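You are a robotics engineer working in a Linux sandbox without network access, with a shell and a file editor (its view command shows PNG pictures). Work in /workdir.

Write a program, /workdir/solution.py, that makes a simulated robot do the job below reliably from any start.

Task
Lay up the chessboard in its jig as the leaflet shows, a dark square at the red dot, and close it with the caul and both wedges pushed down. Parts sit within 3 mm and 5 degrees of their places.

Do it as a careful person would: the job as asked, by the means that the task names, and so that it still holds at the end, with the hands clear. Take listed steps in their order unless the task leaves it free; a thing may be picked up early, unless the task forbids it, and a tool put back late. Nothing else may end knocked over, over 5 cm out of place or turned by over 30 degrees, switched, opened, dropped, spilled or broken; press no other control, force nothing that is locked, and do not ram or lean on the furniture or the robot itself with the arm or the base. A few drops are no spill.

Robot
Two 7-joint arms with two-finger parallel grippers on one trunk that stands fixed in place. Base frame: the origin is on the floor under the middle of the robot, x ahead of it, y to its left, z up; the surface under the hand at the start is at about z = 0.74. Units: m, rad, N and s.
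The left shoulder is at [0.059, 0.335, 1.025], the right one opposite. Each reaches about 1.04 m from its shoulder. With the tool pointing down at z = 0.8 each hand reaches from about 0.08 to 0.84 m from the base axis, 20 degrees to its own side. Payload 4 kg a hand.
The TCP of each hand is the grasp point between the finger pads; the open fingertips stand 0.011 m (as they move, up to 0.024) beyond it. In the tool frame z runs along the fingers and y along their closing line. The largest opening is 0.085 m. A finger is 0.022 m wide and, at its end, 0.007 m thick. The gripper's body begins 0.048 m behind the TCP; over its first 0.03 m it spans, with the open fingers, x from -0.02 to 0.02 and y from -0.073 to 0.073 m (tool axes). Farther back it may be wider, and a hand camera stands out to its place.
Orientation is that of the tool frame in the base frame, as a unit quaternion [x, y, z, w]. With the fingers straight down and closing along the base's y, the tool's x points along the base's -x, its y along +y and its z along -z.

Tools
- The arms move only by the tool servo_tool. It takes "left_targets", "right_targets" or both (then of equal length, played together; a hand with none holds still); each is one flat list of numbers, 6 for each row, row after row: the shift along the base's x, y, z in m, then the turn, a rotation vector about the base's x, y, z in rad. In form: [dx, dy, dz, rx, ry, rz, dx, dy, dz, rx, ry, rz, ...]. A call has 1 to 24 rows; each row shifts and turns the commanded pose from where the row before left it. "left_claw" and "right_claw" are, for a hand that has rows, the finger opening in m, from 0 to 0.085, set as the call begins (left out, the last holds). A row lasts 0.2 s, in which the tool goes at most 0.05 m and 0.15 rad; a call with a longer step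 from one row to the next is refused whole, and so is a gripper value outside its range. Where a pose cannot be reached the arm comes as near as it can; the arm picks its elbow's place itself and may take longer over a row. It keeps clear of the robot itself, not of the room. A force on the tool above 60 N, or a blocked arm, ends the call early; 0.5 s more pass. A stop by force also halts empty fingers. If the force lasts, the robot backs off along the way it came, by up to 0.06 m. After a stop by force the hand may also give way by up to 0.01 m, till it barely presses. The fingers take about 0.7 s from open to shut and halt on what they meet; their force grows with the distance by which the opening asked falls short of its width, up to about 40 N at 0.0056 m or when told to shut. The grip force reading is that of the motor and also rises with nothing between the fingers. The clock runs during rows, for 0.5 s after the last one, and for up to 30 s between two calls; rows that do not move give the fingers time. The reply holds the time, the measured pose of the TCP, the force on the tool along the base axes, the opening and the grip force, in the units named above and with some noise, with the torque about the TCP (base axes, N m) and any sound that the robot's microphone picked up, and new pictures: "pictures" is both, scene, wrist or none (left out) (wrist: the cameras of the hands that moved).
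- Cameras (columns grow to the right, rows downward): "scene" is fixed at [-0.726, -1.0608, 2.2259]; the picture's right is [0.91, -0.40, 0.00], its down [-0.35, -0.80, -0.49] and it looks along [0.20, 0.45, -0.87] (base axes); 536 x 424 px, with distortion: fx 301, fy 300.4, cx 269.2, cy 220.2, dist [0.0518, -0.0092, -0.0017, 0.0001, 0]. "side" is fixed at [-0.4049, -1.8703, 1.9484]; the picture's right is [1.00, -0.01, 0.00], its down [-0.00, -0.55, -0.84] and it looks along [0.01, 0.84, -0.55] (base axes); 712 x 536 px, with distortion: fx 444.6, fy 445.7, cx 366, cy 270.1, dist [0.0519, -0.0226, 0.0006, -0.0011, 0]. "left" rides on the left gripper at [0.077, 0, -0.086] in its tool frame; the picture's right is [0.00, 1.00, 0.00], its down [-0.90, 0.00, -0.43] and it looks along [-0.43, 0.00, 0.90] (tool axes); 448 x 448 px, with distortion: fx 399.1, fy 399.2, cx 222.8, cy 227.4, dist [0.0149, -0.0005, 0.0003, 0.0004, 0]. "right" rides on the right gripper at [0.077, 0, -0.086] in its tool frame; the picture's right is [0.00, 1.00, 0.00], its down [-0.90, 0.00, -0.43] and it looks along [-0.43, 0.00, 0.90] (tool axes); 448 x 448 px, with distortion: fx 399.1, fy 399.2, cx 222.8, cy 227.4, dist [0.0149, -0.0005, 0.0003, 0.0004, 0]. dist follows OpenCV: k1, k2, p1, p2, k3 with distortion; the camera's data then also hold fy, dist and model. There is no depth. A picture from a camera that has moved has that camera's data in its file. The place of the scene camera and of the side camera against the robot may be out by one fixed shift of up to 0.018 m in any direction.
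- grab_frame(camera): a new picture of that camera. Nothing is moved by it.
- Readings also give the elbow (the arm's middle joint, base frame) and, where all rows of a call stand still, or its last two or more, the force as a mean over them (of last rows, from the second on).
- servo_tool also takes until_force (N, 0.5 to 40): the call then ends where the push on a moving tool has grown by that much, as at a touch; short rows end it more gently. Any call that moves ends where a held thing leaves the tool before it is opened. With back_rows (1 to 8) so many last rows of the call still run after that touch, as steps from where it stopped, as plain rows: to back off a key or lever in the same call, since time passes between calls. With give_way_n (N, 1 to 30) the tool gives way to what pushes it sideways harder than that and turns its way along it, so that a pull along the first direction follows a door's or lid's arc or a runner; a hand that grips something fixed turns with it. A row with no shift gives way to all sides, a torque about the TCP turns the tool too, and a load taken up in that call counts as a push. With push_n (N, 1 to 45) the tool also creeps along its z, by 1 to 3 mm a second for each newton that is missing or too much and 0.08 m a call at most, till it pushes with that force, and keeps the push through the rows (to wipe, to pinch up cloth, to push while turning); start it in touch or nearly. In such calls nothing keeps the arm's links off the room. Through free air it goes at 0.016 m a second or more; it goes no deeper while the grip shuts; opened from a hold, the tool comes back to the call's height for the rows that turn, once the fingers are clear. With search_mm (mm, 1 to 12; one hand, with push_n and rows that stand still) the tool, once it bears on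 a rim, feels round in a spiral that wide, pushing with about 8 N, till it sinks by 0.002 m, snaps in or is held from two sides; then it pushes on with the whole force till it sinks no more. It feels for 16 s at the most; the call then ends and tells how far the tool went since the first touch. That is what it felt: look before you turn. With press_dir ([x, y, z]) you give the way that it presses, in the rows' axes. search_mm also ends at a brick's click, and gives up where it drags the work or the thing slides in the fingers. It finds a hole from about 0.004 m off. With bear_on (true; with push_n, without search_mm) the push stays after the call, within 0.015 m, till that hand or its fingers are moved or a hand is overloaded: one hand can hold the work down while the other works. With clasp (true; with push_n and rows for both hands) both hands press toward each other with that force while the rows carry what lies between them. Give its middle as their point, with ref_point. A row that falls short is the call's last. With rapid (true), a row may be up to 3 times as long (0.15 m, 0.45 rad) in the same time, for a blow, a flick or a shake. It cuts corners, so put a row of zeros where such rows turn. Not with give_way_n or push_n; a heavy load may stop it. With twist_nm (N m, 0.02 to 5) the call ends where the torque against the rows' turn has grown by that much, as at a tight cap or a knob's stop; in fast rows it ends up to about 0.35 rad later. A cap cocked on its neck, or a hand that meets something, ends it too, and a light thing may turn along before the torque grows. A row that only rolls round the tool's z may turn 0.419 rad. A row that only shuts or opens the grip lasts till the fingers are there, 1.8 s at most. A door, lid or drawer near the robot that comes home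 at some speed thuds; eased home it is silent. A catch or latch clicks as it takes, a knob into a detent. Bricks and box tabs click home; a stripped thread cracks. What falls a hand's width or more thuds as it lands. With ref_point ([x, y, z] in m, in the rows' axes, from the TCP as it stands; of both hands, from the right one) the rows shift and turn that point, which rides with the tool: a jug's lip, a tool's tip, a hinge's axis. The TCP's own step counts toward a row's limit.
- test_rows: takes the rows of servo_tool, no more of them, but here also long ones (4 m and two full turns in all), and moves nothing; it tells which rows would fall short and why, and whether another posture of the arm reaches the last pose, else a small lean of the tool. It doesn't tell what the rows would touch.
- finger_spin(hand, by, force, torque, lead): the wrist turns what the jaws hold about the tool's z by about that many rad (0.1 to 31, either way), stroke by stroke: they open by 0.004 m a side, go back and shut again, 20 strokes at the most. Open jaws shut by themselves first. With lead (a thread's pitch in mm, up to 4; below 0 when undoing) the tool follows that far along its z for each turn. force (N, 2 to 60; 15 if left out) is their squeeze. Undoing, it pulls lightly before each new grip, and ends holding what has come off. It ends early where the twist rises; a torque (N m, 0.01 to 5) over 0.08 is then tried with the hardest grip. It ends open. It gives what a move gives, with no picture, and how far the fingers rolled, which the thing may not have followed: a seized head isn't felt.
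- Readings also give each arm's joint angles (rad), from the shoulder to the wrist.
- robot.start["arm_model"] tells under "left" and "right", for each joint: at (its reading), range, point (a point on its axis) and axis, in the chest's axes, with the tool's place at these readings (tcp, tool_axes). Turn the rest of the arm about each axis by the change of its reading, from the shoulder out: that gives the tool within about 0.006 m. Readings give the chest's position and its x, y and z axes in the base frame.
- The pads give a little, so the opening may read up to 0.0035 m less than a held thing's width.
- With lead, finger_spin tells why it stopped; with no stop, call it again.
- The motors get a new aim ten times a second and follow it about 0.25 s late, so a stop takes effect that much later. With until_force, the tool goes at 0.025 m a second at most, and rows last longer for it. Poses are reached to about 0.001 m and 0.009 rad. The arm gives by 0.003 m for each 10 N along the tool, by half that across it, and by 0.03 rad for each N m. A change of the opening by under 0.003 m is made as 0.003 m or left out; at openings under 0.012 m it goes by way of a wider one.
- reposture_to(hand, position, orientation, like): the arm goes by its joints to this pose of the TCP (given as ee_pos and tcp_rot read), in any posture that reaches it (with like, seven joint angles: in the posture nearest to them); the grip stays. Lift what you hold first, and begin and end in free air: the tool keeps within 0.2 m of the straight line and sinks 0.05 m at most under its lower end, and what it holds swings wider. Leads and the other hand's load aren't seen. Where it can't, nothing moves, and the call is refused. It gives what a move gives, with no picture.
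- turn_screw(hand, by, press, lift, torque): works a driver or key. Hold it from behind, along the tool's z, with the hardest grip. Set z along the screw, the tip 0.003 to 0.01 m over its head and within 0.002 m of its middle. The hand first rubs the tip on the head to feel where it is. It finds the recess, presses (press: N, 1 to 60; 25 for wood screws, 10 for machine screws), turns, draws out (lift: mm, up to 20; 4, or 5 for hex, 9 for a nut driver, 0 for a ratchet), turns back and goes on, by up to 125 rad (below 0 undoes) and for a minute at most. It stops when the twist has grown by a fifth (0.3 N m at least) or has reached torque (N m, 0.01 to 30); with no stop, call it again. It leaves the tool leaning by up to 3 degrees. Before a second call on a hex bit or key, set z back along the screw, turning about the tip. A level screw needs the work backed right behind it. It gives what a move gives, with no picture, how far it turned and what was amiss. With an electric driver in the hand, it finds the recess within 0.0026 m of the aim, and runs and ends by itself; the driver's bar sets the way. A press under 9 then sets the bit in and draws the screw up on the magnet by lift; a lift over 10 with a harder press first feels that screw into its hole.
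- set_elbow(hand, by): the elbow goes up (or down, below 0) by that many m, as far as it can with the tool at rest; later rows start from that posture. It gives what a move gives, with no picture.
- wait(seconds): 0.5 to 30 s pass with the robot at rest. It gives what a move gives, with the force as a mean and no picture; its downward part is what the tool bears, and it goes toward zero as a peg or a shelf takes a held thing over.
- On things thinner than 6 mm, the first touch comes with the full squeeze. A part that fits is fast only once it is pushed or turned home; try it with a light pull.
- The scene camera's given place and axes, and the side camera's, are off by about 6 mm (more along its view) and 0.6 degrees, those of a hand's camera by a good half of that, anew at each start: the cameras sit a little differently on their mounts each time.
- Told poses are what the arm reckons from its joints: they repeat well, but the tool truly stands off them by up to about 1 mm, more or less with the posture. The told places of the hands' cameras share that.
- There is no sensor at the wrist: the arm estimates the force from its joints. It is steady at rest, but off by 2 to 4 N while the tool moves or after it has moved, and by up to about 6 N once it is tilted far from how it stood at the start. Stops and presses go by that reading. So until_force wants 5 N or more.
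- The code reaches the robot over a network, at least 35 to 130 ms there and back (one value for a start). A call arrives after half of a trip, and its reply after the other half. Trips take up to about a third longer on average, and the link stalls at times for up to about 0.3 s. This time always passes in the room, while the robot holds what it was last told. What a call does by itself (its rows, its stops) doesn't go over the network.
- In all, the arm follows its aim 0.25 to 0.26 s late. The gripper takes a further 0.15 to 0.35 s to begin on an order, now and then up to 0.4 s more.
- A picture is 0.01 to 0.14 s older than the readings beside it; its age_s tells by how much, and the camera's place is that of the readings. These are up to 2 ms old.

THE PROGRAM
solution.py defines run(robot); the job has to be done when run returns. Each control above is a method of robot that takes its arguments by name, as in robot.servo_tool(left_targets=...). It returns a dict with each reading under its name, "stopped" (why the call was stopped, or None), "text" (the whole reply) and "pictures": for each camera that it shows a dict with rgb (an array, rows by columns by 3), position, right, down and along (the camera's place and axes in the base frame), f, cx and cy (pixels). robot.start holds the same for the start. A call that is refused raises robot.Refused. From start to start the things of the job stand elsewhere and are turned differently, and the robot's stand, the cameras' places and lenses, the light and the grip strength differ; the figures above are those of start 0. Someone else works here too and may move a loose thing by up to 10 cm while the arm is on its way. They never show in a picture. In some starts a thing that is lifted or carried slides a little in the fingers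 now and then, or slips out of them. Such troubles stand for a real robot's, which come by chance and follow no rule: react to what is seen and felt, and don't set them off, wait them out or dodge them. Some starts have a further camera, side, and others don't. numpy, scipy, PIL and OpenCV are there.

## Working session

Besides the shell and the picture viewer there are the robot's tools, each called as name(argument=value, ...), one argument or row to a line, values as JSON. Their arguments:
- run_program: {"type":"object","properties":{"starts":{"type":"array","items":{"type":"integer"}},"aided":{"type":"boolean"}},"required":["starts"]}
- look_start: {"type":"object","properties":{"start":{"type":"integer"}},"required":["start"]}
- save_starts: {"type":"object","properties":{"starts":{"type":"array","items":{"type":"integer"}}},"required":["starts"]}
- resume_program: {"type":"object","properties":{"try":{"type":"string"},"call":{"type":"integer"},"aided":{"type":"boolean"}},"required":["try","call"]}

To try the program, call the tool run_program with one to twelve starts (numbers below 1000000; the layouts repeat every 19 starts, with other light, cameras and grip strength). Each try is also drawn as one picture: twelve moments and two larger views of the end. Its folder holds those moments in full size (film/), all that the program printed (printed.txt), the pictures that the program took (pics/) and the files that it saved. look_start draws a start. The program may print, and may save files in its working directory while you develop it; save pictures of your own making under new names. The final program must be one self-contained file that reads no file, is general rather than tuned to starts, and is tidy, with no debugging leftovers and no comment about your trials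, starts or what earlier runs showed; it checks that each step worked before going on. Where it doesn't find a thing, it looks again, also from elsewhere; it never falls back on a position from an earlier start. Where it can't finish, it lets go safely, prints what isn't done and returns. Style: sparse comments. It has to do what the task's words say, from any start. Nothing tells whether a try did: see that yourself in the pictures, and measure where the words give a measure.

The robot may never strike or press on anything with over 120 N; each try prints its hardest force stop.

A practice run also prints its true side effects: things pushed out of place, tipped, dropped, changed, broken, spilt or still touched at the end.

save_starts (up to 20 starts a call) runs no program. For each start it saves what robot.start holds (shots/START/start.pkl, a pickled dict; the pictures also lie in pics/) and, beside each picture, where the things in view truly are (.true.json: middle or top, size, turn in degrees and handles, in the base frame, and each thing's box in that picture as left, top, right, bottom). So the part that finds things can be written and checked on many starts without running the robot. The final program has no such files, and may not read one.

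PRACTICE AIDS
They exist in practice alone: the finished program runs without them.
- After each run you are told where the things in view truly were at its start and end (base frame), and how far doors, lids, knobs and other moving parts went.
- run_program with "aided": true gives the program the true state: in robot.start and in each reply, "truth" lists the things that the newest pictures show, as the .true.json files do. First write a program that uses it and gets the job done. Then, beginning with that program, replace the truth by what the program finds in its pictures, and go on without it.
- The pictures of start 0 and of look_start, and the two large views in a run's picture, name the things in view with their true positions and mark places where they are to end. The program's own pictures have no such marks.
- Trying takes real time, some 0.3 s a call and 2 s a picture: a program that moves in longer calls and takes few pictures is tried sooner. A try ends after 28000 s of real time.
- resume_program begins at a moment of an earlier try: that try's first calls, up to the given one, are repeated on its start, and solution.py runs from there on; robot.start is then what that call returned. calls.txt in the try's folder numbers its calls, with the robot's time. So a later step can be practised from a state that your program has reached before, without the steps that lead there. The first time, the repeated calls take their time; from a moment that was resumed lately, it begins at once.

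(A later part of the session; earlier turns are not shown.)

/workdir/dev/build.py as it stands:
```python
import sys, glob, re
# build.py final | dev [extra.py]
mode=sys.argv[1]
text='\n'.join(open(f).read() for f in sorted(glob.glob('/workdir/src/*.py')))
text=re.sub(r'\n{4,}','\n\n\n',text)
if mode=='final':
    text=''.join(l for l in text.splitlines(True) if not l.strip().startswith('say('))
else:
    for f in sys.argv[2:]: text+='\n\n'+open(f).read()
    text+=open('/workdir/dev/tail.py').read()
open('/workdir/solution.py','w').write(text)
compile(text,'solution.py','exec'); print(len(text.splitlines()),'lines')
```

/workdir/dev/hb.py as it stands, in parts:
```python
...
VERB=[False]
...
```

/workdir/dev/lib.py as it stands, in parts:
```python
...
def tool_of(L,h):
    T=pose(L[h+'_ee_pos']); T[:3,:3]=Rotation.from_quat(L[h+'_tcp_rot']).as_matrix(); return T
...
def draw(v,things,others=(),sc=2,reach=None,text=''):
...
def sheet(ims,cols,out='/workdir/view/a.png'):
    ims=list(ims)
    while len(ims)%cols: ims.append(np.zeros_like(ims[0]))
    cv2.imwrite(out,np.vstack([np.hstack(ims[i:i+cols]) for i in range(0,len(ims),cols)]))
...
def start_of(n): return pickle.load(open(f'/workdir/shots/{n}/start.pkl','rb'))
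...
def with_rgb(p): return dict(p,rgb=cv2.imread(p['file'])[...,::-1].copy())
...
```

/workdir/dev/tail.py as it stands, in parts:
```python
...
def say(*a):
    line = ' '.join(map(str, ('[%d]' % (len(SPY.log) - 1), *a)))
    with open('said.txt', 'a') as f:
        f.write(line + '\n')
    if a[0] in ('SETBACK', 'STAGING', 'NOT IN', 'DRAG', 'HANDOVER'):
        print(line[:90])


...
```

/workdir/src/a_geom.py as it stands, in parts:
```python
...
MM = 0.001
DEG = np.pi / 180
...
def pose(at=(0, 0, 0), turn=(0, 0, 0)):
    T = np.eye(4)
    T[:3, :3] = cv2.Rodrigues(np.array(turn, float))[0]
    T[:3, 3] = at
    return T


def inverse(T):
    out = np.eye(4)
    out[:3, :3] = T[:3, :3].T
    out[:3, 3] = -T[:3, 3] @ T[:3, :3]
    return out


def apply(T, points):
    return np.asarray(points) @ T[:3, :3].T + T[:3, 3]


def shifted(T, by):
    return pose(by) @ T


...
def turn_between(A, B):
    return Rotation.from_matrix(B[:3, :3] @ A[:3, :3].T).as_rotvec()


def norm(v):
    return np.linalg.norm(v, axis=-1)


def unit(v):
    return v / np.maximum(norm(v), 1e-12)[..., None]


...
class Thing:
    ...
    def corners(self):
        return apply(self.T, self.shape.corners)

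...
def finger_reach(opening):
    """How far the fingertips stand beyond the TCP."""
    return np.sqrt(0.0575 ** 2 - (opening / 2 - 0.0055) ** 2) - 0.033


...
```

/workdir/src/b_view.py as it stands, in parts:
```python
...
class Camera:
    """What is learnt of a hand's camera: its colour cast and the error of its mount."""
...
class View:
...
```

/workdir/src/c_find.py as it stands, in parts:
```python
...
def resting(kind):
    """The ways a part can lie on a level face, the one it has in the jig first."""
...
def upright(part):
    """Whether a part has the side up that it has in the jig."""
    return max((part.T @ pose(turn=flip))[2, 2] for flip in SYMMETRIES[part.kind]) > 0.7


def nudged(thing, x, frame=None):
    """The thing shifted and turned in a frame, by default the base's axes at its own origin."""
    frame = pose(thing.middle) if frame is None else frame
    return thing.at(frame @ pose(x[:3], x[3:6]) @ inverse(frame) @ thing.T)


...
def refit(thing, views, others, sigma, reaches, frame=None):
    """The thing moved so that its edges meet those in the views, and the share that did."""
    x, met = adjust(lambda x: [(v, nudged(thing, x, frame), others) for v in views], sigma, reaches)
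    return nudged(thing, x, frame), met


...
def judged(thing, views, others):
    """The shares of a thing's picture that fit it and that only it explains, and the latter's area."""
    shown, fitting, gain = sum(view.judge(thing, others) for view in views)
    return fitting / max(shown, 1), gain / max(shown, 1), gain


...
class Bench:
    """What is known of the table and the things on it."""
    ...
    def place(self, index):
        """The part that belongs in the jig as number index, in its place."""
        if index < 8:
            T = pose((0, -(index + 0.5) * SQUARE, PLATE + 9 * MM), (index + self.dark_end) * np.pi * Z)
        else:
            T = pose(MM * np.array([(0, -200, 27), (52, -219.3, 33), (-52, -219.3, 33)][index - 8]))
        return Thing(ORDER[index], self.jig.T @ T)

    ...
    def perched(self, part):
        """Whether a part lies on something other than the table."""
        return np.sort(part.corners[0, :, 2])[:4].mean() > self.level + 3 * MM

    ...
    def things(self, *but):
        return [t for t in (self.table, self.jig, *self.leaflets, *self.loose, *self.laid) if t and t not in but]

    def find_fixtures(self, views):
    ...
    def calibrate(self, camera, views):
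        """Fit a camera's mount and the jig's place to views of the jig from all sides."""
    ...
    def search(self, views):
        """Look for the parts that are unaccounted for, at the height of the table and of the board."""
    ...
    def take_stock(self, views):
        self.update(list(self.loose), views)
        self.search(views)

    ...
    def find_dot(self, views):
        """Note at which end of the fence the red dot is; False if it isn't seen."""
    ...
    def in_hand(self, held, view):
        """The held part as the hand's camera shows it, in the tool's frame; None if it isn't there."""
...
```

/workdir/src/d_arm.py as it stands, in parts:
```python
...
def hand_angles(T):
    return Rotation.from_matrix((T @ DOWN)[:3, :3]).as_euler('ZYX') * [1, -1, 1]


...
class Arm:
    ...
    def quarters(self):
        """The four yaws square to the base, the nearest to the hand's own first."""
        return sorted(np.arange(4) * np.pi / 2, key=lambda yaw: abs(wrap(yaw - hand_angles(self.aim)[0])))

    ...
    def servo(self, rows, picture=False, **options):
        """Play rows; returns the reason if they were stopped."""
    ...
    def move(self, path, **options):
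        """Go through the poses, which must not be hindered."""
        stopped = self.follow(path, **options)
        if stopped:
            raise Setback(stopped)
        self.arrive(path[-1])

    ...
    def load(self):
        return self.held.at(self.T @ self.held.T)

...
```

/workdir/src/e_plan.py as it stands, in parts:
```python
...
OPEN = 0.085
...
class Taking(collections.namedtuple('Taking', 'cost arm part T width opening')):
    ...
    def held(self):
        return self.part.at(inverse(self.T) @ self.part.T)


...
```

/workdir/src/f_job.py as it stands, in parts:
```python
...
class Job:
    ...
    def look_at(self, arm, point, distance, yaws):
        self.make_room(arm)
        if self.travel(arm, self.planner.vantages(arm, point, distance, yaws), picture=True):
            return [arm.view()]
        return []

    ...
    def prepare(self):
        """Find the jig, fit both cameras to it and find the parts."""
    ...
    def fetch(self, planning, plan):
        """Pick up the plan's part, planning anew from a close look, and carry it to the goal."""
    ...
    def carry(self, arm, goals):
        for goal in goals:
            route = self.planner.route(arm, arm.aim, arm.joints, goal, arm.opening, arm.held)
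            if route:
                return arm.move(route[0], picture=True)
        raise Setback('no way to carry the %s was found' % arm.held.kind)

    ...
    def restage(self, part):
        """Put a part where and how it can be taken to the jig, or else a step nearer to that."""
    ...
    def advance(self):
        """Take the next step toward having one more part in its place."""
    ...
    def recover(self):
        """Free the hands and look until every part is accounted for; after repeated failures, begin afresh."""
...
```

View /workdir/view/a.png

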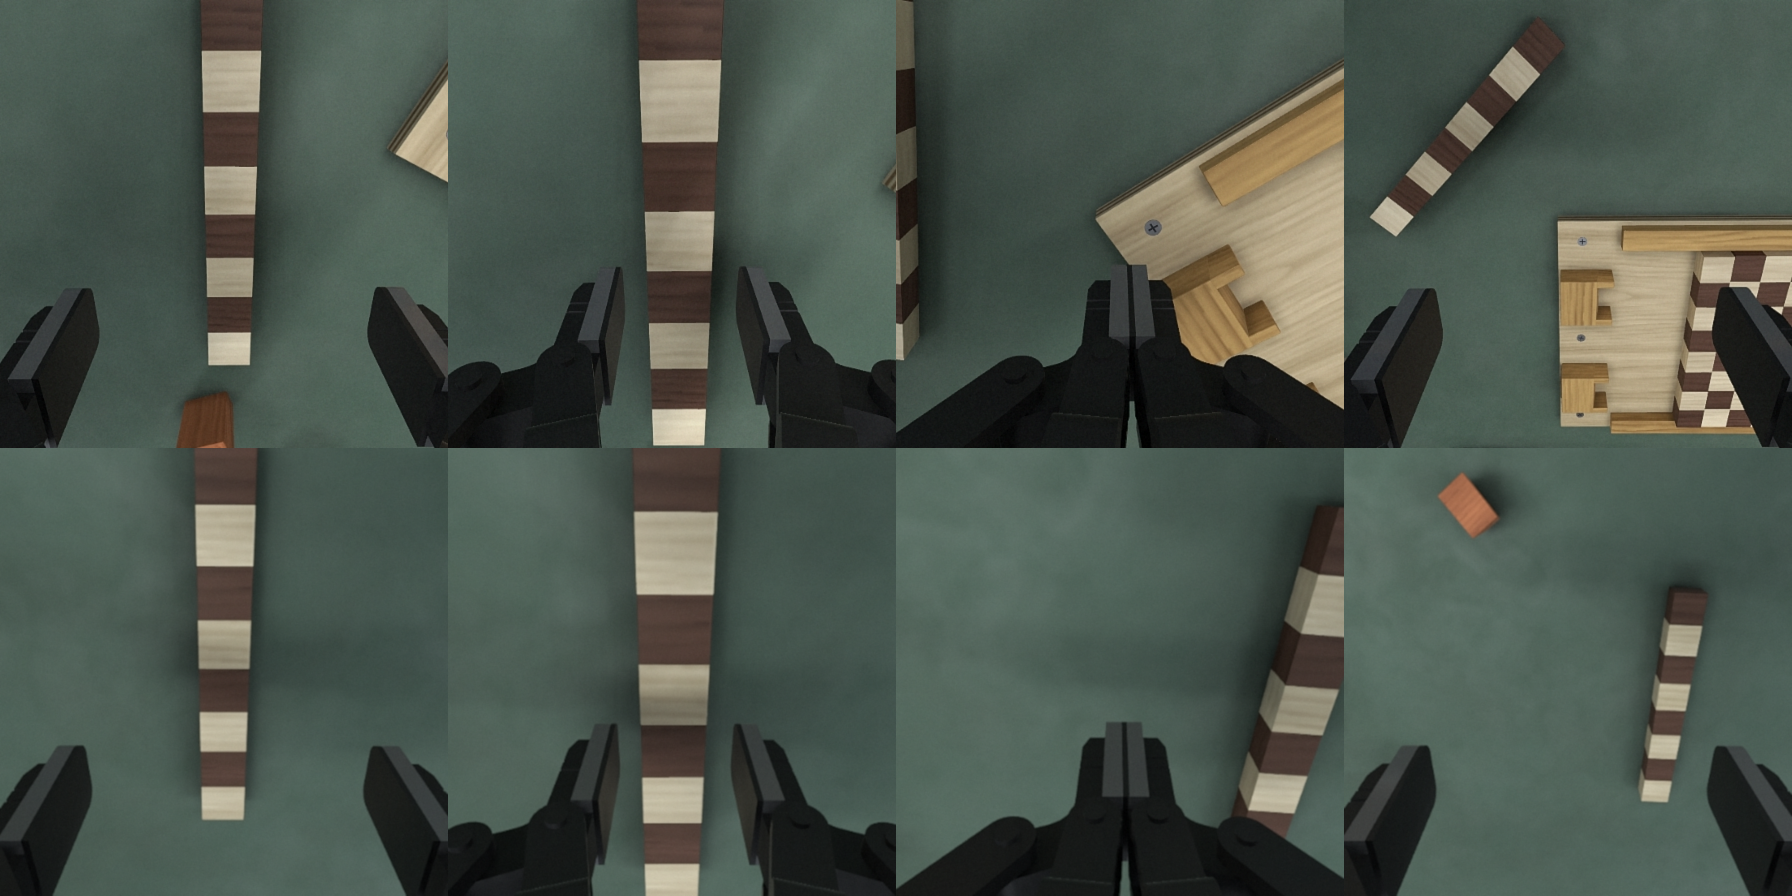

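```bash
cd /workdir && cat dev/x_drop.py; cat dev/tail.py
```

```text
# dev only: let parts fall on purpose to exercise the recovery
_follow = Arm.follow
DROP = {'left': {'strip': 2, 'caul': 1, 'wedge': 2}, 'p': {'strip': 0.2, 'caul': 0.75, 'wedge': 0.45}}
def follow(self, path, step=0.041, turn=0.14, **options):
    rng = DROP.setdefault('rng', np.random.default_rng(int(abs(self.robot.start['left_ee_pos'][0]) * 1e4) + SEED))
    kind = self.held and self.held.kind
    if kind and DROP['left'][kind] and rng.random() < DROP['p'][kind] * (1 if len(path) > 3 else 0.08):
        DROP['left'][kind] -= 1
        rows = [row for A, B in zip([self.aim, *path], path) for row in rows_between(A, B, step, turn)]
        k = max(int(len(rows) * rng.uniform(0.1, 1.0) ** 0.6) - 2, 1)
        self.servo(rows[:k], until_force=10) if len(path) <= 3 else self.servo(rows[:k])
        self.servo(rows[k:][:3 * (len(path) > 3)] + [np.zeros(6)] * 2, claw=self.opening + 0.01)
        self.servo([np.zeros(6)] * 2)
        self.servo(rows_between(self.T, shifted(self.T, 0.03 * Z), 0.02))
        self.grip(0)
        self.aim = self.T
        return 'DROPPED ' + kind
    return _follow(self, path, step, turn, **options)
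Arm.follow = follow
SEED = 0


# ---- dev tail
import pickle, time, traceback


class Spy:
    def __init__(self, robot):
        self._r, self.log = robot, [('start', {}, self.strip(robot.start))]

    @staticmethod
    def strip(reply):
        out = {k: v for k, v in reply.items() if k not in ('pictures',)}
        out['pictures'] = {c: {k: v for k, v in p.items() if k != 'rgb'} for c, p in reply.get('pictures', {}).items()}
        return out

    def __getattr__(self, name):
        f = getattr(self._r, name)
        if not callable(f) or name == 'Refused':
            return f
        def call(**kw):
            reply = f(**kw)
            self.log.append((name, kw, self.strip(reply)))
            return reply
        return call


def say(*a):
    line = ' '.join(map(str, ('[%d]' % (len(SPY.log) - 1), *a)))
    with open('said.txt', 'a') as f:
        f.write(line + '\n')
    if a[0] in ('SETBACK', 'STAGING', 'NOT IN', 'DRAG', 'HANDOVER'):
        print(line[:90])


_run = run


def run(robot):
    global SPY
    np.set_printoptions(suppress=True, linewidth=170, precision=4)
    SPY = Spy(robot)
    t = time.process_time()
    try:
        _run(SPY)
    except Exception:
        print(traceback.format_exc())
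    print('cpu %.0f s, calls %d' % (time.process_time() - t, len(SPY.log)))
    pickle.dump(SPY.log, open('log.pkl', 'wb'))
```

```bash
cd /workdir && cat > dev/x_roll.py <<'E'
# dev only: how does a released strip land, by carrying speed and height?
def experiment(self):
    bench = self.bench
    out = collections.defaultdict(list)
    conditions = itertools.cycle([(0.041, 0.055), (0.02, 0.055), (0.01, 0.055), (0.041, 0.035), (0.02, 0.035)])
    trials = 0
    for _ in range(90):
        try:
            if self.failures:
                self.recover(); self.failures = 0
            if not self.ready:
                self.prepare()
            if bench.done < 6:
                self.advance(); continue
            parts = [p for p in bench.loose if p.kind == 'strip']
            good = [p for p in parts if upright(p) and not bench.perched(p)]
            if not good:
                self.restage(parts[0]); continue
            planning = functools.partial(self.planner.staging, rests=list(resting('strip'))[:1])
            plan = planning(good)
            arm = self.fetch(planning, plan)
            step, height = next(conditions)
            site = shifted(arm.aim, np.array([0.52, arm.side * 0.36, 0]) - arm.aim[:3, 3] * [1, 1, 0])
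            site = shifted(site, (bench.level + height - arm.held.at(site @ arm.held.T).corners[..., 2].min()) * Z)
            self.carry(arm, [site])
            def tilt():
                T = [t for t in self.robot.grab_frame(camera=arm.name)['truth'] if t['name'] == 'checkered strip']
                t = min(T, key=lambda t: norm(np.array(t['centre'])[:2] - site[:2, 3]))
                return t.get('tilt', 0), np.array(t['centre'])
            before, at = tilt()
            way = unit(arm.aim[:3, 1] * [1, 1, 0]) * (1 if trials % 2 else -1)
            arm.servo([np.r_[way * step, 0, 0, 0]] * 4, claw=arm.opening + 0.008)
            arm.servo([np.zeros(6)] * 2)
            arm.aim, arm.held = arm.T, None
            arm.move([shifted(site, 0.06 * Z)], claw=OPEN)
            views = self.look_at(arm, np.r_[site[:2, 3], bench.level], 0.33, arm.quarters())
            after, to = tilt()
            out[step, height].append((round(abs(after - before) / 90), round(1000 * (to - at) @ way)))
            bench.take_stock(views)
            trials += 1
            if trials >= 40:
                break
            if not bench.complete:
                self.failures = 1
        except (Setback, self.robot.Refused) as error:
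            say('setback', error)
            self.failures = 1
    for k, v in out.items():
        print(k, v)
Job.run = experiment
E
python dev/build.py dev dev/x_roll.py
```

```text
1674 lines
```

run_program(
  starts=[3304,4218],
  aided=true,
)

```text
start 3304: the program ran to its end; ended at 1493 s after 805 calls; force stops 0; side effects: none; picture: runs/023_start3304/film.png
truly, at the start (base frame, m): checkered strip middle [0.456, 0.163, 0.749], turned -60.0 degrees; checkered strip middle [0.435, -0.131, 0.749], turned -165.0 degrees; checkered strip middle [0.662, 0.263, 0.749], turned -99.0 degrees; checkered strip middle [0.519, 0.346, 0.749], turned -101.0 degrees; checkered strip middle [0.583, -0.203, 0.749], turned 91.0 degrees; checkered strip middle [0.6, -0.268, 0.749], turned 87.0 degrees; checkered strip middle [0.495, -0.473, 0.749], turned 100.0 degrees; checkered strip middle [0.579, -0.377, 0.749], turned -84.0 degrees; red caul middle [0.615, 0.453, 0.755], turned -121.0 degrees; cherry wedge middle [0.65, -0.321, 0.761], turned 125.0 degrees; cherry wedge middle [0.736, -0.467, 0.761], turned -38.0 degrees; leaflet middle [0.85, -0.146, 0.873], turned -99.0 degrees
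truly, at the end (base frame, m): checkered strip middle [0.605, -0.02, 0.761], turned -90.0 degrees; checkered strip middle [0.52, -0.33, 0.749], turned -90.0 degrees; checkered strip middle [0.605, 0.004, 0.761], turned 90.0 degrees; checkered strip middle [0.605, 0.028, 0.761], turned -90.0 degrees; checkered strip middle [0.583, -0.203, 0.749], turned 91.0 degrees; checkered strip middle [0.604, 0.052, 0.761], turned 90.0 degrees; checkered strip middle [0.605, 0.076, 0.761], turned -90.0 degrees; checkered strip middle [0.605, -0.044, 0.761], turned 90.0 degrees; red caul middle [0.615, 0.453, 0.755], turned -121.0 degrees; cherry wedge middle [0.65, -0.321, 0.761], turned 125.0 degrees; cherry wedge middle [0.736, -0.467, 0.761], turned -38.0 degrees; pointed oak bar middle [0.545, 0.549, 0.749], turned 1.0 degrees; pointed oak bar middle [0.545, 0.596, 0.749], turned 5.0 degrees; pointed oak bar middle [0.545, 0.643, 0.749], turned -2.0 degrees; pointed oak bar middle [0.66, 0.549, 0.749], turned 3.0 degrees; pointed oak bar middle [0.66, 0.596, 0.749], turned -5.0 degrees
(0.041, 0.055) [(0, 64), (0, 60), (0, 30), (0, 55), (0, 55), (0, 79), (0, 54), (0, 76)]
(0.02, 0.055) [(0, 27), (0, 29), (0, 37), (0, 28), (0, 30), (0, 21), (0, 27), (0, 27)]
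(0.01, 0.055) [(0, 18), (0, 16), (0, 17), (0, -6), (0, 13), (0, 10), (0, 3), (0, 5)]
(0.041, 0.035) [(0, 38), (0, 36), (0, 50), (0, 49), (0, 57), (0, 20), (0, 56), (0, 47)]
(0.02, 0.035) [(0, 25), (0, 17), (0, 30), (0, 14), (0, 17), (0, 20), (0, 16), (0, 30)]
cpu 229 s, calls 806

start 4218: the program ran to its end; ended at 1763 s after 875 calls; force stops 0; side effects: none; picture: runs/023_start4218/film.png
truly, at the start (base frame, m): checkered strip middle [0.503, 0.142, 0.749], turned -80.0 degrees; checkered strip middle [0.535, 0.218, 0.749], turned -85.0 degrees; checkered strip middle [0.606, 0.27, 0.749], turned 90.0 degrees; checkered strip middle [0.594, 0.348, 0.749], turned 77.0 degrees; checkered strip middle [0.539, -0.201, 0.749], turned 87.0 degrees; checkered strip middle [0.69, -0.255, 0.749], turned 95.0 degrees; checkered strip middle [0.601, -0.316, 0.749], turned -95.0 degrees; checkered strip middle [0.682, -0.387, 0.749], turned -102.0 degrees; red caul middle [0.648, 0.428, 0.755], turned -89.0 degrees; cherry wedge middle [0.461, -0.381, 0.761], turned 56.0 degrees; cherry wedge middle [0.581, -0.467, 0.761], turned -117.0 degrees; leaflet middle [0.874, 0.053, 0.873], turned -78.0 degrees
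truly, at the end (base frame, m): checkered strip middle [0.495, -0.358, 0.749], turned 0.0 degrees; checkered strip middle [0.604, 0.004, 0.761], turned 90.0 degrees; checkered strip middle [0.605, -0.02, 0.761], turned -90.0 degrees; checkered strip middle [0.605, 0.028, 0.761], turned -90.0 degrees; checkered strip middle [0.521, 0.377, 0.749], turned -90.0 degrees; checkered strip middle [0.605, 0.076, 0.761], turned -90.0 degrees; checkered strip middle [0.605, 0.052, 0.761], turned 90.0 degrees; checkered strip middle [0.605, -0.044, 0.761], turned 90.0 degrees; red caul middle [0.651, 0.429, 0.755], turned -90.0 degrees; cherry wedge middle [0.458, -0.373, 0.747], turned 61.0 degrees; cherry wedge middle [0.581, -0.467, 0.761], turned -117.0 degrees; pointed oak bar middle [0.545, 0.549, 0.749], turned 1.0 degrees; pointed oak bar middle [0.545, 0.596, 0.749], turned 5.0 degrees; pointed oak bar middle [0.66, 0.549, 0.749], turned 3.0 degrees; pointed oak bar middle [0.545, 0.643, 0.749], turned -2.0 degrees; pointed oak bar middle [0.66, 0.596, 0.749], turned -5.0 degrees
[593] STAGING strip [0.545  0.3622 0.752 ] 0 False [0.45  0.    0.825]
[629] STAGING strip [ 0.408  -0.3709  0.752 ] 0 False [0.45  0.    0.825]
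[713] STAGING strip [ 0.4975 -0.355   0.752 ] 0 False [0.45  0.    0.825]
[723] STAGING strip [0.5797 0.357  0.7663] 0 True [0.42   0.18   0.8091]
(0.041, 0.055) [(0, 42), (2, 34), (0, 70), (2, 114), (0, 69), (1, 112), (0, 60), (2, 11)]
(0.02, 0.055) [(0, 34), (0, 0), (1, 25), (0, 50), (0, 26), (0, 25), (0, 8), (0, 31)]
(0.01, 0.055) [(0, 10), (2, -32), (2, -5), (0, -10), (0, 47), (0, -2), (0, 4), (0, 15)]
(0.041, 0.035) [(0, 72), (0, 55), (0, 51), (0, 45), (0, 66), (0, 33), (0, 42), (0, 22)]
(0.02, 0.035) [(0, 29), (0, 13), (0, 34), (0, 38), (0, 16), (0, 20), (0, 29), (0, 17)]
cpu 247 s, calls 876
```

```bash
cd /workdir && python - <<'E'
import cv2,numpy as np
n=['304_right','316_left','328_left','334_left','338_right','345_right','352_right','365_right','402_right','409_right','418_right','421_right']
a=[]
for k in n:
    im=cv2.imread('runs/022_start5265/pics/%s.png'%k); cv2.putText(im,k,(5,22),0,.7,(0,255,255),2); a.append(im)
cv2.imwrite('view/a.png',np.vstack([np.hstack(a[i:i+4]) for i in (0,4,8)]))
E
grep -n "say(" src/f_job.py src/c_find.py | cut -c1-200
```

```text
src/f_job.py:19:        say('reposture', arm.name, joints.round(1), arm.joints.round(1))
src/f_job.py:89:            say('calibrated', arm.name, round(met, 2), bench.jig.middle)
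src/f_job.py:97:        say('found', len(bench.loose), 'dark end', bench.dark_end)
src/f_job.py:110:            say('confirmed', kind, part and ((part.middle - plan.taking.part.middle) * 1000).round(1), 'by', arm.name, (hand_angles(arm.T) / DEG).round())
src/f_job.py:157:                say('against', ((arm.T - against)[:3, 3] * 1000).round(1), np.round(arm.reply[arm.name + '_contact_force'], 1))
src/f_job.py:161:                say('down', ((arm.T - down)[:3, 3] * 1000).round(1), np.round(arm.reply[arm.name + '_contact_force'], 1))
src/f_job.py:164:            say('NOT IN')
src/f_job.py:186:        say('lies', self.bench.error(seen))
src/f_job.py:196:                say('poked', met, ((apply(arm.T, finger_reach(0) * Z) - tip) * 1000).round(1), np.round(arm.reply[arm.name + '_contact_force'], 1))
src/f_job.py:245:                say('DRAG', part.kind, part.middle, shift, arm.name, hand_angles(arm.aim) / DEG)
src/f_job.py:263:                say('STAGING', part.kind, part.middle, plannings.index(planning), upright(part), plan.goal[:3, 3])
src/f_job.py:277:        say('studied', part and (part.kind, part.middle, part.T[2, :3]))
src/f_job.py:357:        say('stock', bench.done, [(p.kind[0], (p.middle * 1000).round().astype(int).tolist()) for p in bench.loose])
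src/f_job.py:383:                say('SETBACK', error)
src/c_find.py:246:                say('review', self.error(seen), round(met, 2), round(judged(seen, showing, others)[0], 2))
src/c_find.py:299:        say('jig', (x[[0, 1, 2, 5]] * 1000).round(1), round(met, 2))
src/c_find.py:313:        say('stays', round(met, 2), round(judged(seen, [view], self.things(part))[0], 2), ((seen.middle - part.middle) * 1000).round(1))
src/c_find.py:328:        say('in hand', round(best[0], 2), round(best[2], 2), best[1] and (apply(inverse(grip), best[1].middle) - apply(inverse(grip), part.middle)).round(4) * 1000, best[1] and (turn
```

View /workdir/view/a.png

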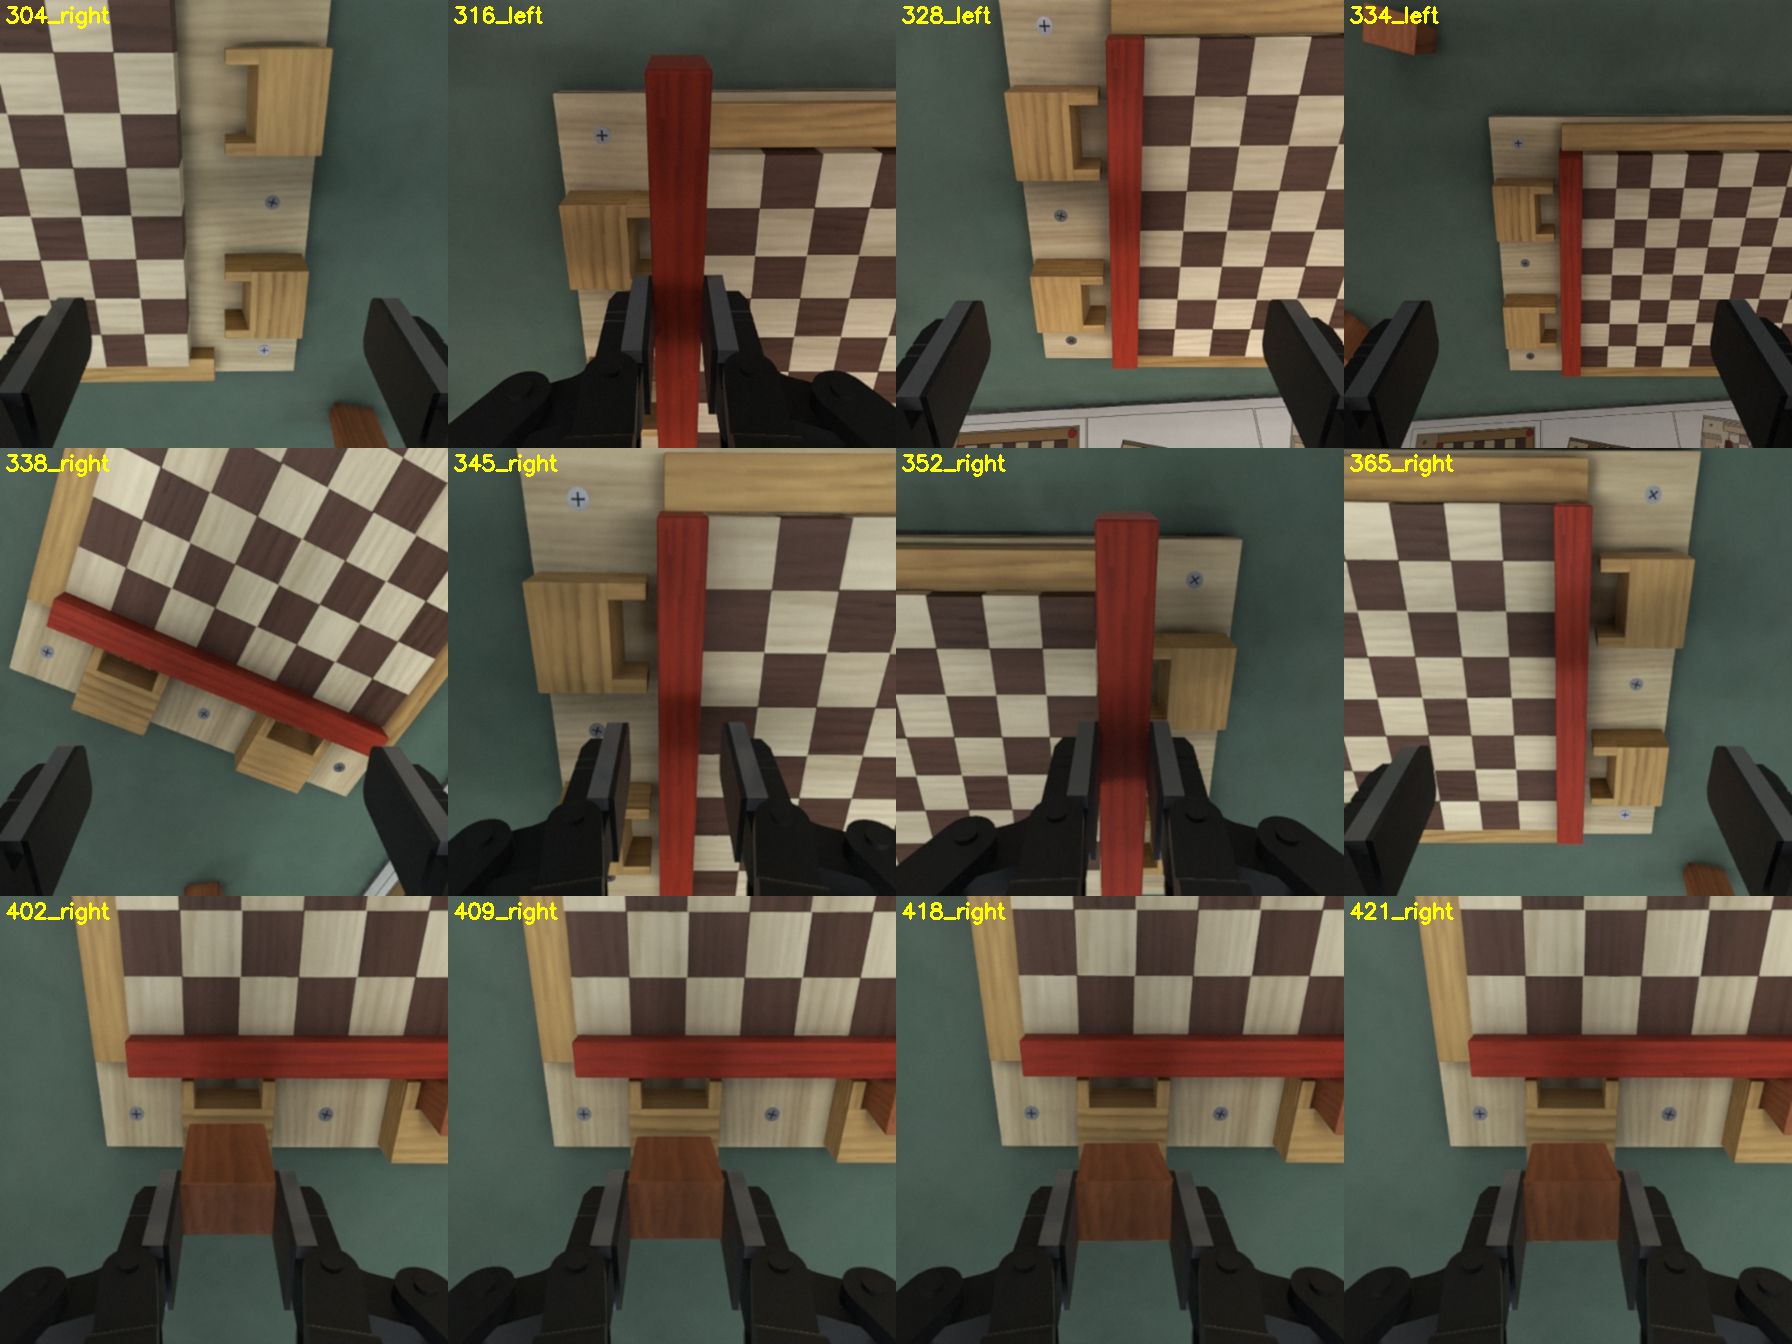

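```bash
cd /workdir && grep -c "NOT IN" runs/019*/said.txt runs/02[01]*/said.txt | grep -v ":0"; python - <<'E'
import glob,re,numpy as np
for f in sorted(glob.glob('runs/019*/said.txt')+glob.glob('runs/02[01]*/said.txt')):
    kind=None
    L=open(f).read().splitlines()
    for i,l in enumerate(L):
        m=re.search(r'confirmed (\w+)',l)
        if m: kind=m[1]
        if 'in hand' in l:
            v=[float(x) for x in re.findall(r'-?\d+\.?\d*(?:e-?\d+)?',l.split('in hand')[1])]
            if len(v)>=8 and (max(map(abs,v[2:5]))>3 or max(map(abs,v[5:8]))>2.5 or v[0]<0.55): print(f[5:18],kind,l,'|',' '.join(x.split('] ',1)[1][:12] for x in L[i+1:i+5]))
E
grep -n "in hand" src/c_find.py | cut -c150-400; cat dev/hb.py
```

```text
019_start13/s strip [250] in hand 0.97 0.98 [-0.7 -0.3  3.6] [-0.2  0.2  0. ] | jig [ 0.4  0 against [ 0. down [ 0.2 - lies [  0.4 
019_start9/sa strip [106] in hand 0.93 0.95 [-1.7  1.2  7.6] [-0.   0.1  0. ] | jig [ 0.4  0 against [ 1. down [-0.1 - lies [ -0.5 
019_start9/sa strip [149] in hand 0.96 0.96 [-0.4 -0.3  3.1] [-0.1  0.1  0.1] | jig [-0.8 -1 against [ 0. down [-0.3   lies [ -1.1 
019_start9/sa strip [234] in hand 0.95 0.97 [0.7 0.9 3.3] [ 0.2 -0.2  0.1] | jig [ 0.   0 SETBACK the  in hand 0.94 stock 6 [('s
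019_start9/sa strip [391] in hand 0.93 0.97 [1.1 1.  3.7] [ 0.1 -0.1  0.1] | jig [-0.2 -0 SETBACK the  in hand 0.93 stock 6 [('s
020_start16/s strip [137] in hand 0.97 0.98 [-0.1  0.6  4.9] [ 0.1 -0.2  0. ] | jig [-0.9 -0 against [0.8 down [ 1.2   lies [  0.7 
020_start17/s caul [333] in hand 0.88 0.88 [-0.2 -0.4  3.7] [-0.4 -0.1 -0.2] | jig [ 0.6 -0 against [ 1. down [ 0.7 - lies [ 1.  -
020_start18/s caul [307] in hand 0.88 0.89 [0.2 0.5 3.6] [ 0.3  0.2 -0.1] | jig [-0.3  0 against [ 1. down [-0.3 - lies [ 0.1 -
021_start104/ strip [86] in hand 0.95 0.95 [-0.6 -0.4  3.3] [-0.  -0.3  0.1] | jig [ 0.4  0 against [1.  down [-0.5   lies [ -0.7 
021_start104/ caul [262] in hand 0.93 0.93 [ 1.8 -0.2  7.5] [-0.4  7.2 -0. ] | jig [ 1.   0 against [2.3 down [ 1.  - lies [ 0.2 -
021_start123/ strip [83] in hand 0.94 0.96 [-0.2 -1.3  3.5] [-0.1 -0.2 -0. ] | jig [ 0.1 -0 against [ 1. down [ 0.1 - lies [ -0.5 
021_start142/ caul [363] in hand 0.84 0.87 [ 0.9 -0.4  3.2] [-0.4 -0.2 -0.2] | jig [ 0.3  0 against [0.8 down [-0.4 - lies [-0.3 -
021_start229/ strip [213] in hand 0.91 0.94 [0.8 1.2 4.6] [-0.   2.5  0.1] | jig [-0.1  0 against [1.3 down [-0.1 - lies [ -0.9 
021_start229/ caul [239] in hand 0.9 0.9 [0.3 1.3 4.5] [ 0.1  1.9 -0.2] | jig [-0.1 -0 against [2.  down [ 0.6 - lies [-0.   
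021_start306/ caul [289] in hand 0.92 0.92 [ 1.9 -0.7  8.7] [0.1 6.7 0.1] | jig [-0.6 -1 against [1.  down [-0.4 - lies [-0.2  
021_start421/ wedge [282] in hand 0.52 0.7 [-0.9 -0.5  1. ] [ 0.1 -1.1 -0. ] | jig [-0.2 -0 against [0.9 down [ 0.3   lies [ 0.3  
021_start517/ wedge [301] in hand 0.82 0.89 [0.5 1.  3.4] [0.1 0.7 0. ] | jig [ 0.1  0 against [0.7 down [-0.7 - lies [-0.6  
021_start748/ caul [305] in hand 0.92 0.92 [ 2.  -0.2  4. ] [-0.1  1.6 -0. ] | jig [ 0.2 -0 against [ 1. down [ 0.5 - lies [ 0.1  
021_start977/ caul [258] in hand 0.83 0.9 [-1.6  0.5  3.5] [-0.5  0.5  0.2] | jig [ 0.3 -0 against [1.  down [ 0.1 - lies [ 0.2 -
)).round(4) * 1000, best[1] and (turn_between(part.T, best[1].T) @ grip[:3, :3] / DEG).round(1))
# harness: rebuild a calibrated bench from a run's log
exec(open('/workdir/dev/layouts.py').read().split("if __name__")[0])
import re
VERB=[False]
def say(*a):
    if VERB[0]: print(*a)
def rundir(run): return run if os.path.isdir(run) else sorted(glob.glob(f'/workdir/runs/{run}*'))[-1]
def bench_of(run):
    run=rundir(run); log=load_run(run); said=open(run+'/said.txt').read()
    n=int(re.findall(r'\[(\d+)\] found',said)[0])
    cache=f'/tmp/hb_{os.path.basename(run)}.pkl'
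    if os.path.exists(cache): J,C,d,LF,CL=pickle.load(open(cache,'rb'))
    else:
        V,cams=views_of(log,first=max(1,n-21),last=n); b=Bench(); b.find_fixtures(list(V.values()))
        for h in ('right','left'): b.calibrate(cams[h],[v for v in V.values() if v.arm==h])
        b.find_dot(list(V.values())); b.search(list(V.values())); b.map_clutter(list(V.values()))
        J,C,d,LF,CL=b.jig.T,{h:(c.cast,c.error) for h,c in cams.items()},b.dark_end,[t.T for t in b.leaflets],b.clutter; pickle.dump((J,C,d,LF,CL),open(cache,'wb'))
    b=Bench(); b.jig=Thing('jig',J); b.dark_end=d; b.leaflets=[Thing('leaflet',T) for T in LF]; b.clutter=CL; cams={h:Camera() for h in C}
    for h in C: cams[h].cast,cams[h].error=C[h]
    return b,cams,log
def truth_at(log,i,span=0):
    seen={}
    for r in log[max(i-span,0):i+1]:
        for t in r[2].get('truth',[]): seen[(t['name'],tuple(t['centre']))]=t
    return list(seen.values())
def show(p): return p and (p.kind[0],(p.middle*1000).round().astype(int).tolist(),round(heading(p.T[:3,0])/DEG),p.T[2,:3].round(2).tolist())
```

```bash
cd /workdir && cat dev/layouts.py | head -40; cat runs/022_start5265/pics/402_right.json; cat dev/lib.py
```

```text
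exec(open('/workdir/dev/lib.py').read())
def truth_of(n):
    seen={}
    for f in glob.glob(f'/workdir/shots/{n}/pics/*.true.json'):
        for t in json.load(open(f))['things']: seen[(t['name'],tuple(t['centre']))]=t
    return list(seen.values())
def things_of(T):
    out=[]
    for t in T:
        k={'checkered strip':'strip','red caul':'caul','cherry wedge':'wedge','leaflet':'leaflet'}.get(t['name'])
        c=np.array(t['centre']); yaw=t['yaw']*DEG
        if k=='leaflet': out.append(Thing(k,pose((c[0],c[1],.74),yaw*Z)@pose((0,-.0965,0))))
        elif k: out.append(Thing(k,pose(c,(yaw+np.pi/2)*Z)))
        else:
            s=np.array(t['size'])*500
            out.append(Thing(t['name'],pose(c,yaw*Z),Shape([block((-s[0],s[0]),(-s[1],s[1]),(-s[2],s[2]))],OAK)))
    return out
if __name__=='__main__':
    ims=[]
    for n in range(19):
        im=np.full((250,420,3),60,np.uint8)
        P=lambda p:(int(210-p[1]*250),int(290-p[0]*250))
        for x in np.arange(.2,1.1,.2): cv2.line(im,P((x,-1)),P((x,1)),(90,90,90))
        for y in np.arange(-.8,.9,.2): cv2.line(im,P((0,y)),P((2,y)),(90,90,90))
        for t in things_of(truth_of(n)):
            col={'strip':(200,230,240),'caul':(0,0,255),'wedge':(0,160,255),'leaflet':(255,255,255)}.get(t.kind,(255,200,0))
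            h=cv2.convexHull(np.array([P(p) for p in t.corners.reshape(-1,3)],np.int32)); cv2.polylines(im,[h],True,col,1)
        s=start_of(n)
        for h in ('left','right'): cv2.circle(im,P(s[h+'_ee_pos']),4,(255,0,255),1)
        cv2.putText(im,f"{n} z {s['left_ee_pos'][2]:.2f} {s['right_ee_pos'][2]:.2f}",(4,245),0,.5,(0,255,255),1); ims.append(im)
    sheet(ims,4)
{"position": [0.5516, -0.066, 0.9425], "right": [1.0, 0.0038, -0.0002], "down": [0.0035, -0.8998, 0.4363], "along": [0.0014, -0.4363, -0.8998], "f": 399.1, "cx": 222.8, "cy": 227.4, "fy": 399.2, "dist": [0.0149, -0.0005, 0.0003, 0.0004, 0], "model": "radial", "age_s": 0.017}import pickle, glob, json, sys, os, time
np=__import__('numpy'); np.set_printoptions(suppress=True,linewidth=170,precision=4)
for _f in sorted(glob.glob('/workdir/src/*.py')): exec(compile(open(_f).read(),_f,'exec'))
def tool_of(L,h):
    T=pose(L[h+'_ee_pos']); T[:3,:3]=Rotation.from_quat(L[h+'_tcp_rot']).as_matrix(); return T
def load_old(run,cams=None):
    cams=cams or {'left':Camera(),'right':Camera()}
    st=pickle.load(open('/workdir/shots/0/start.pkl','rb'))
    V={}
    for h in cams: V['start_'+h]=View(st['pictures'][h],cams[h],tool_of(st,h),st[h+'_width'])
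    for n,h,L in pickle.load(open(run+'/log.pkl','rb')): V[n]=View(L['pictures'][h],cams[h],tool_of(L,h),L[h+'_width'])
    return V,cams
def rgb_of(v):
    c=v.colour; g=c[...,0]+4.5
    return np.clip(np.exp(np.dstack([g+c[...,2]-.13,g,g+c[...,1]-.17]))-4,0,255).astype(np.uint8)
def draw(v,things,others=(),sc=2,reach=None,text=''):
    im=cv2.resize(rgb_of(v),None,fx=sc,fy=sc,interpolation=cv2.INTER_CUBIC)
    for t in things:
        oth=[o for o in [*things,*others] if o is not t]
        pts,n,seen,w=v.edge_points(t,oth,reach or 3)
        for p,s,k in zip(v.project(apply(t.T,pts)),seen,w):
            q=lambda p:tuple(int(round(a)) for a in (p+.5)*sc-.5)
            if reach and k>0: cv2.line(im,q(p),q(s),(255,255,0),1)
            cv2.circle(im,q(p),1,(0,255,255) if k>0 else (255,0,255),-1)
    im=im[::-1,::-1].copy(); cv2.putText(im,text,(4,16),0,0.55,(255,255,255),2); return im
def sheet(ims,cols,out='/workdir/view/a.png'):
    ims=list(ims)
    while len(ims)%cols: ims.append(np.zeros_like(ims[0]))
    cv2.imwrite(out,np.vstack([np.hstack(ims[i:i+cols]) for i in range(0,len(ims),cols)]))
def adjust_shape(arrange,sigma,reaches):
    x=np.zeros(len(sigma))
    for reach in reaches:
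        A=arrange(x*sigma); found=[]
        for v,t,o in A:
            pts,n,seen,w=v.edge_points(t,o,reach); L=t.shape.lines; d=L[:,1]-L[:,0]
            f=np.clip(((pts[:,None]-L[None,:,0])*d).sum(-1)/(d*d).sum(-1),0,1)
            k=norm(L[None,:,0]+f[...,None]*d-pts[:,None]).argmin(1)
            found.append((k,f[np.arange(len(k)),k],n,seen,w))
        weight=np.concatenate([f[4] for f in found])
        def misfit(x):
            return np.concatenate([((v.project(apply(t.T,t.shape.lines[k,0]*(1-f[:,None])+t.shape.lines[k,1]*f[:,None]))-seen)*n).sum(1) for (v,t,_),(k,f,n,seen,w) in zip(arrange(x*sigma),found)])
        x0,r0=x,misfit(x); J=np.array([(misfit(x+1e-3*e)-r0)/1e-3 for e in np.eye(len(x))]).T
        for scale in np.geomspace(reach/2,max(.5,reach/6),8):
            w=weight/(1+((r0+J@(x-x0))/scale)**2)/(2*scale)**2
            x=np.linalg.solve(J.T*w@J+np.eye(len(x)),J.T*w@(J@x0-r0))
    met=(np.abs(misfit(x))<1.2)&(weight>0)
    return x*sigma,met.mean()
class FakeRobot:
    def __init__(s,start): s.start=start
def start_of(n): return pickle.load(open(f'/workdir/shots/{n}/start.pkl','rb'))
def load_run(run):
    if not os.path.isdir(run): run=sorted(glob.glob(f'/workdir/runs/{run}*'))[-1]
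    log=pickle.load(open(run+'/log.pkl','rb'))
    files={c:sorted(glob.glob(f'{run}/pics/*_{c}.png')) for c in ('left','right','scene','side')}
    for n,kw,r in log:
        for c,p in r['pictures'].items():
            p['file']=files[c].pop(0)
    return log
def with_rgb(p): return dict(p,rgb=cv2.imread(p['file'])[...,::-1].copy())
def views_of(log,cams=None,first=0,last=10**6):
    cams=cams or {'left':Camera(),'right':Camera()}; out={}; readings=None
    for i,(n,kw,r) in enumerate(log):
        if 'left_ee_pos' in r: readings=r
        for h in cams:
            if h in r['pictures'] and first<=i<=last:
                v=View(with_rgb(r['pictures'][h]),cams[h],tool_of(readings,h),readings[h+'_width']); v.name=f'{i}{h[0]}'; v.arm=h; out[v.name]=v
    return out,cams
```

```bash
cd /workdir && cat > dev/un.py <<'E'
# harness for unaided runs: views from the pictures' json files
exec(open('/workdir/dev/hb.py').read())
def told_of(p):
    T=pose(p['position']); T[:3,:3]=Rotation.from_matrix(np.array([p[k] for k in ('right','down','along')]).T).as_matrix(); return T
_s=start_of(0); MOUNT={h:inverse(tool_of(_s,h))@told_of(_s['pictures'][h]) for h in ('left','right')}
def uview(run,name,cams,opening=.085):
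    h=name.split('_')[1]; p=json.load(open(f'{run}/pics/{name}.json')); p['file']=f'{run}/pics/{name}.png'
    v=View(with_rgb(p),cams[h],told_of(p)@inverse(MOUNT[h]),opening); v.arm=h; v.name=name; return v
def ubench(run):
    cams={'left':Camera(),'right':Camera()}
    names=sorted(os.path.basename(f)[:-4] for f in glob.glob(run+'/pics/*t.png'))[2:18]
    V=[uview(run,n,cams) for n in names]; b=Bench(); b.find_fixtures(V)
    for h in ('right','left'): b.calibrate(cams[h],[v for v in V if v.arm==h])
    b.find_dot(V); return b,cams
E
cat > dev/t20.py <<'E'
exec(open('/workdir/dev/un.py').read())
run='/workdir/runs/022_start5265'; b,cams=ubench(run); VERB[0]=True
print(b.jig.middle)
ims=[]
b.done=10
for n in ('402_right','409_right','418_right','421_right'):
    v=uview(run,n,cams,.029); print(n,v.tool[:3,3],hand_angles(v.tool)/DEG)
    part=b.place(10); part=part.at(shifted(part.T,v.tool[:3,3]-part.middle-(finger_reach(.03)+.007)*Z))
    held=part.at(inverse(v.tool)@part.T)
    got=b.in_hand(held,v)
    ims.append(draw(v,[got.at(v.tool@got.T)],b.things(),sc=2)[::-1,::-1][300:800,200:700])
    grip=v.tool@pose(.02*Z); res=[]
    for slide,sink,swing in itertools.product((0,-.004,.004),(0,.004,.008),np.arange(-4,5)*.1):
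        guess=nudged(part,np.array([slide,0,sink,0,swing,0]),grip)
        seen,met=refit(guess,[v],b.things(),np.array([2*MM,MM,2.5*MM,.02,.05,.004]),(4,2,1),grip)
        fit=judged(seen,[v],b.things())[0]
        res.append((round(fit*met,2),round(met,2),(apply(inverse(grip),seen.middle)-apply(inverse(grip),part.middle)).round(4)*1000,(turn_between(part.T,seen.T)@grip[:3,:3]/DEG).round(1),seen))
    res.sort(key=lambda r:-r[0]); last=[]
    for r in res:
        if all(abs(r[3][1]-l)>2.5 for l in last) and len(last)<5: print('   ',r[:4]); last.append(r[3][1])
    ims.append(draw(v,[res[0][4]],b.things(),sc=2)[::-1,::-1][300:800,200:700])
sheet(ims[::2]+ims[1::2],4)
E
python dev/t20.py
```

```text
[0.6042 0.0858 0.74  ]
402_right [ 0.553  -0.1437  0.8573] [-89.8371   0.3818   0.0038]
in hand 0.37 0.8 [ 0.  -0.9  5.1] [ 0.1 -0.9 -0. ]
    (np.float64(0.46), np.float64(0.61), array([ 0.3, -0.8,  6.8]), array([0.4, 9.4, 0. ]))
    (np.float64(0.44), np.float64(0.6), array([-1.2, -0.8,  8.8]), array([ 0.5, 12. ,  0.1]))
    (np.float64(0.44), np.float64(0.59), array([ 1.8, -1. ,  4.7]), array([0.4, 6.7, 0. ]))
    (np.float64(0.38), np.float64(0.48), array([-0.1, -0.9,  5.3]), array([ 0.2, -1. , -0. ]))
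    (np.float64(0.34), np.float64(0.43), array([-3.2, -0.2,  9.7]), array([0.4, 3. , 0. ]))
409_right [ 0.553  -0.1437  0.8582] [-89.9458   0.1461   0.1584]
in hand 0.5 0.87 [-1.9 -0.7  5.2] [-0.1 -1.1  0. ]
    (np.float64(0.57), np.float64(0.62), array([-1.6, -0.8,  2.5]), array([ 0.5, -9.5, -0.1]))
    (np.float64(0.51), np.float64(0.59), array([-1.1, -0.6,  4. ]), array([-0.1, -2.4,  0. ]))
    (np.float64(0.44), np.float64(0.51), array([-3.5, -0.6,  7.5]), array([0.6, 0.7, 0. ]))
    (np.float64(0.43), np.float64(0.55), array([-1.4, -0.5,  7.4]), array([ 0.3, 17.6,  0. ]))
    (np.float64(0.39), np.float64(0.48), array([ 2.4,  0.1, -0.9]), array([ 0.1, -5.9, -0. ]))
418_right [ 0.5535 -0.1441  0.8573] [-89.9287   0.164   -0.0293]
in hand 0.44 0.94 [-3.6 -1.1  2.6] [  1.  -13.   -0.1]
    (np.float64(0.56), np.float64(0.6), array([-2.9, -1.2,  1.6]), array([  0.7, -13.8,  -0.1]))
    (np.float64(0.44), np.float64(0.53), array([-3.5, -0.7,  6.8]), array([0.2, 2.3, 0. ]))
    (np.float64(0.41), np.float64(0.5), array([-0.7, -0.4,  3. ]), array([ 0.1, -1.2,  0. ]))
    (np.float64(0.4), np.float64(0.44), array([-2.3, -1.2, -0.9]), array([  0.5, -18.9,  -0.1]))
    (np.float64(0.39), np.float64(0.52), array([-1.4, -0.6,  6.6]), array([ 0.3, 22.2,  0. ]))
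421_right [ 0.5532 -0.1441  0.857 ] [-89.9814   0.1768  -0.0351]
in hand 0.42 0.95 [-3.7 -1.1  2.7] [  1.1 -12.9  -0.1]
    (np.float64(0.53), np.float64(0.55), array([-4.8, -1.1,  4.3]), array([  1.4, -12. ,  -0.1]))
    (np.float64(0.43), np.float64(0.53), array([-0.8,  0.3,  8.3]), array([  0.6, -28.3,  -0.2]))
    (np.float64(0.42), np.float64(0.5), array([-2.7, -0.6,  5.7]), array([0.3, 0.6, 0. ]))
    (np.float64(0.4), np.float64(0.43), array([-2.8, -1.3,  0.8]), array([  0.7, -15.6,  -0.1]))
    (np.float64(0.4), np.float64(0.47), array([-3.9, -0.6,  7.4]), array([0.6, 3.3, 0. ]))
```

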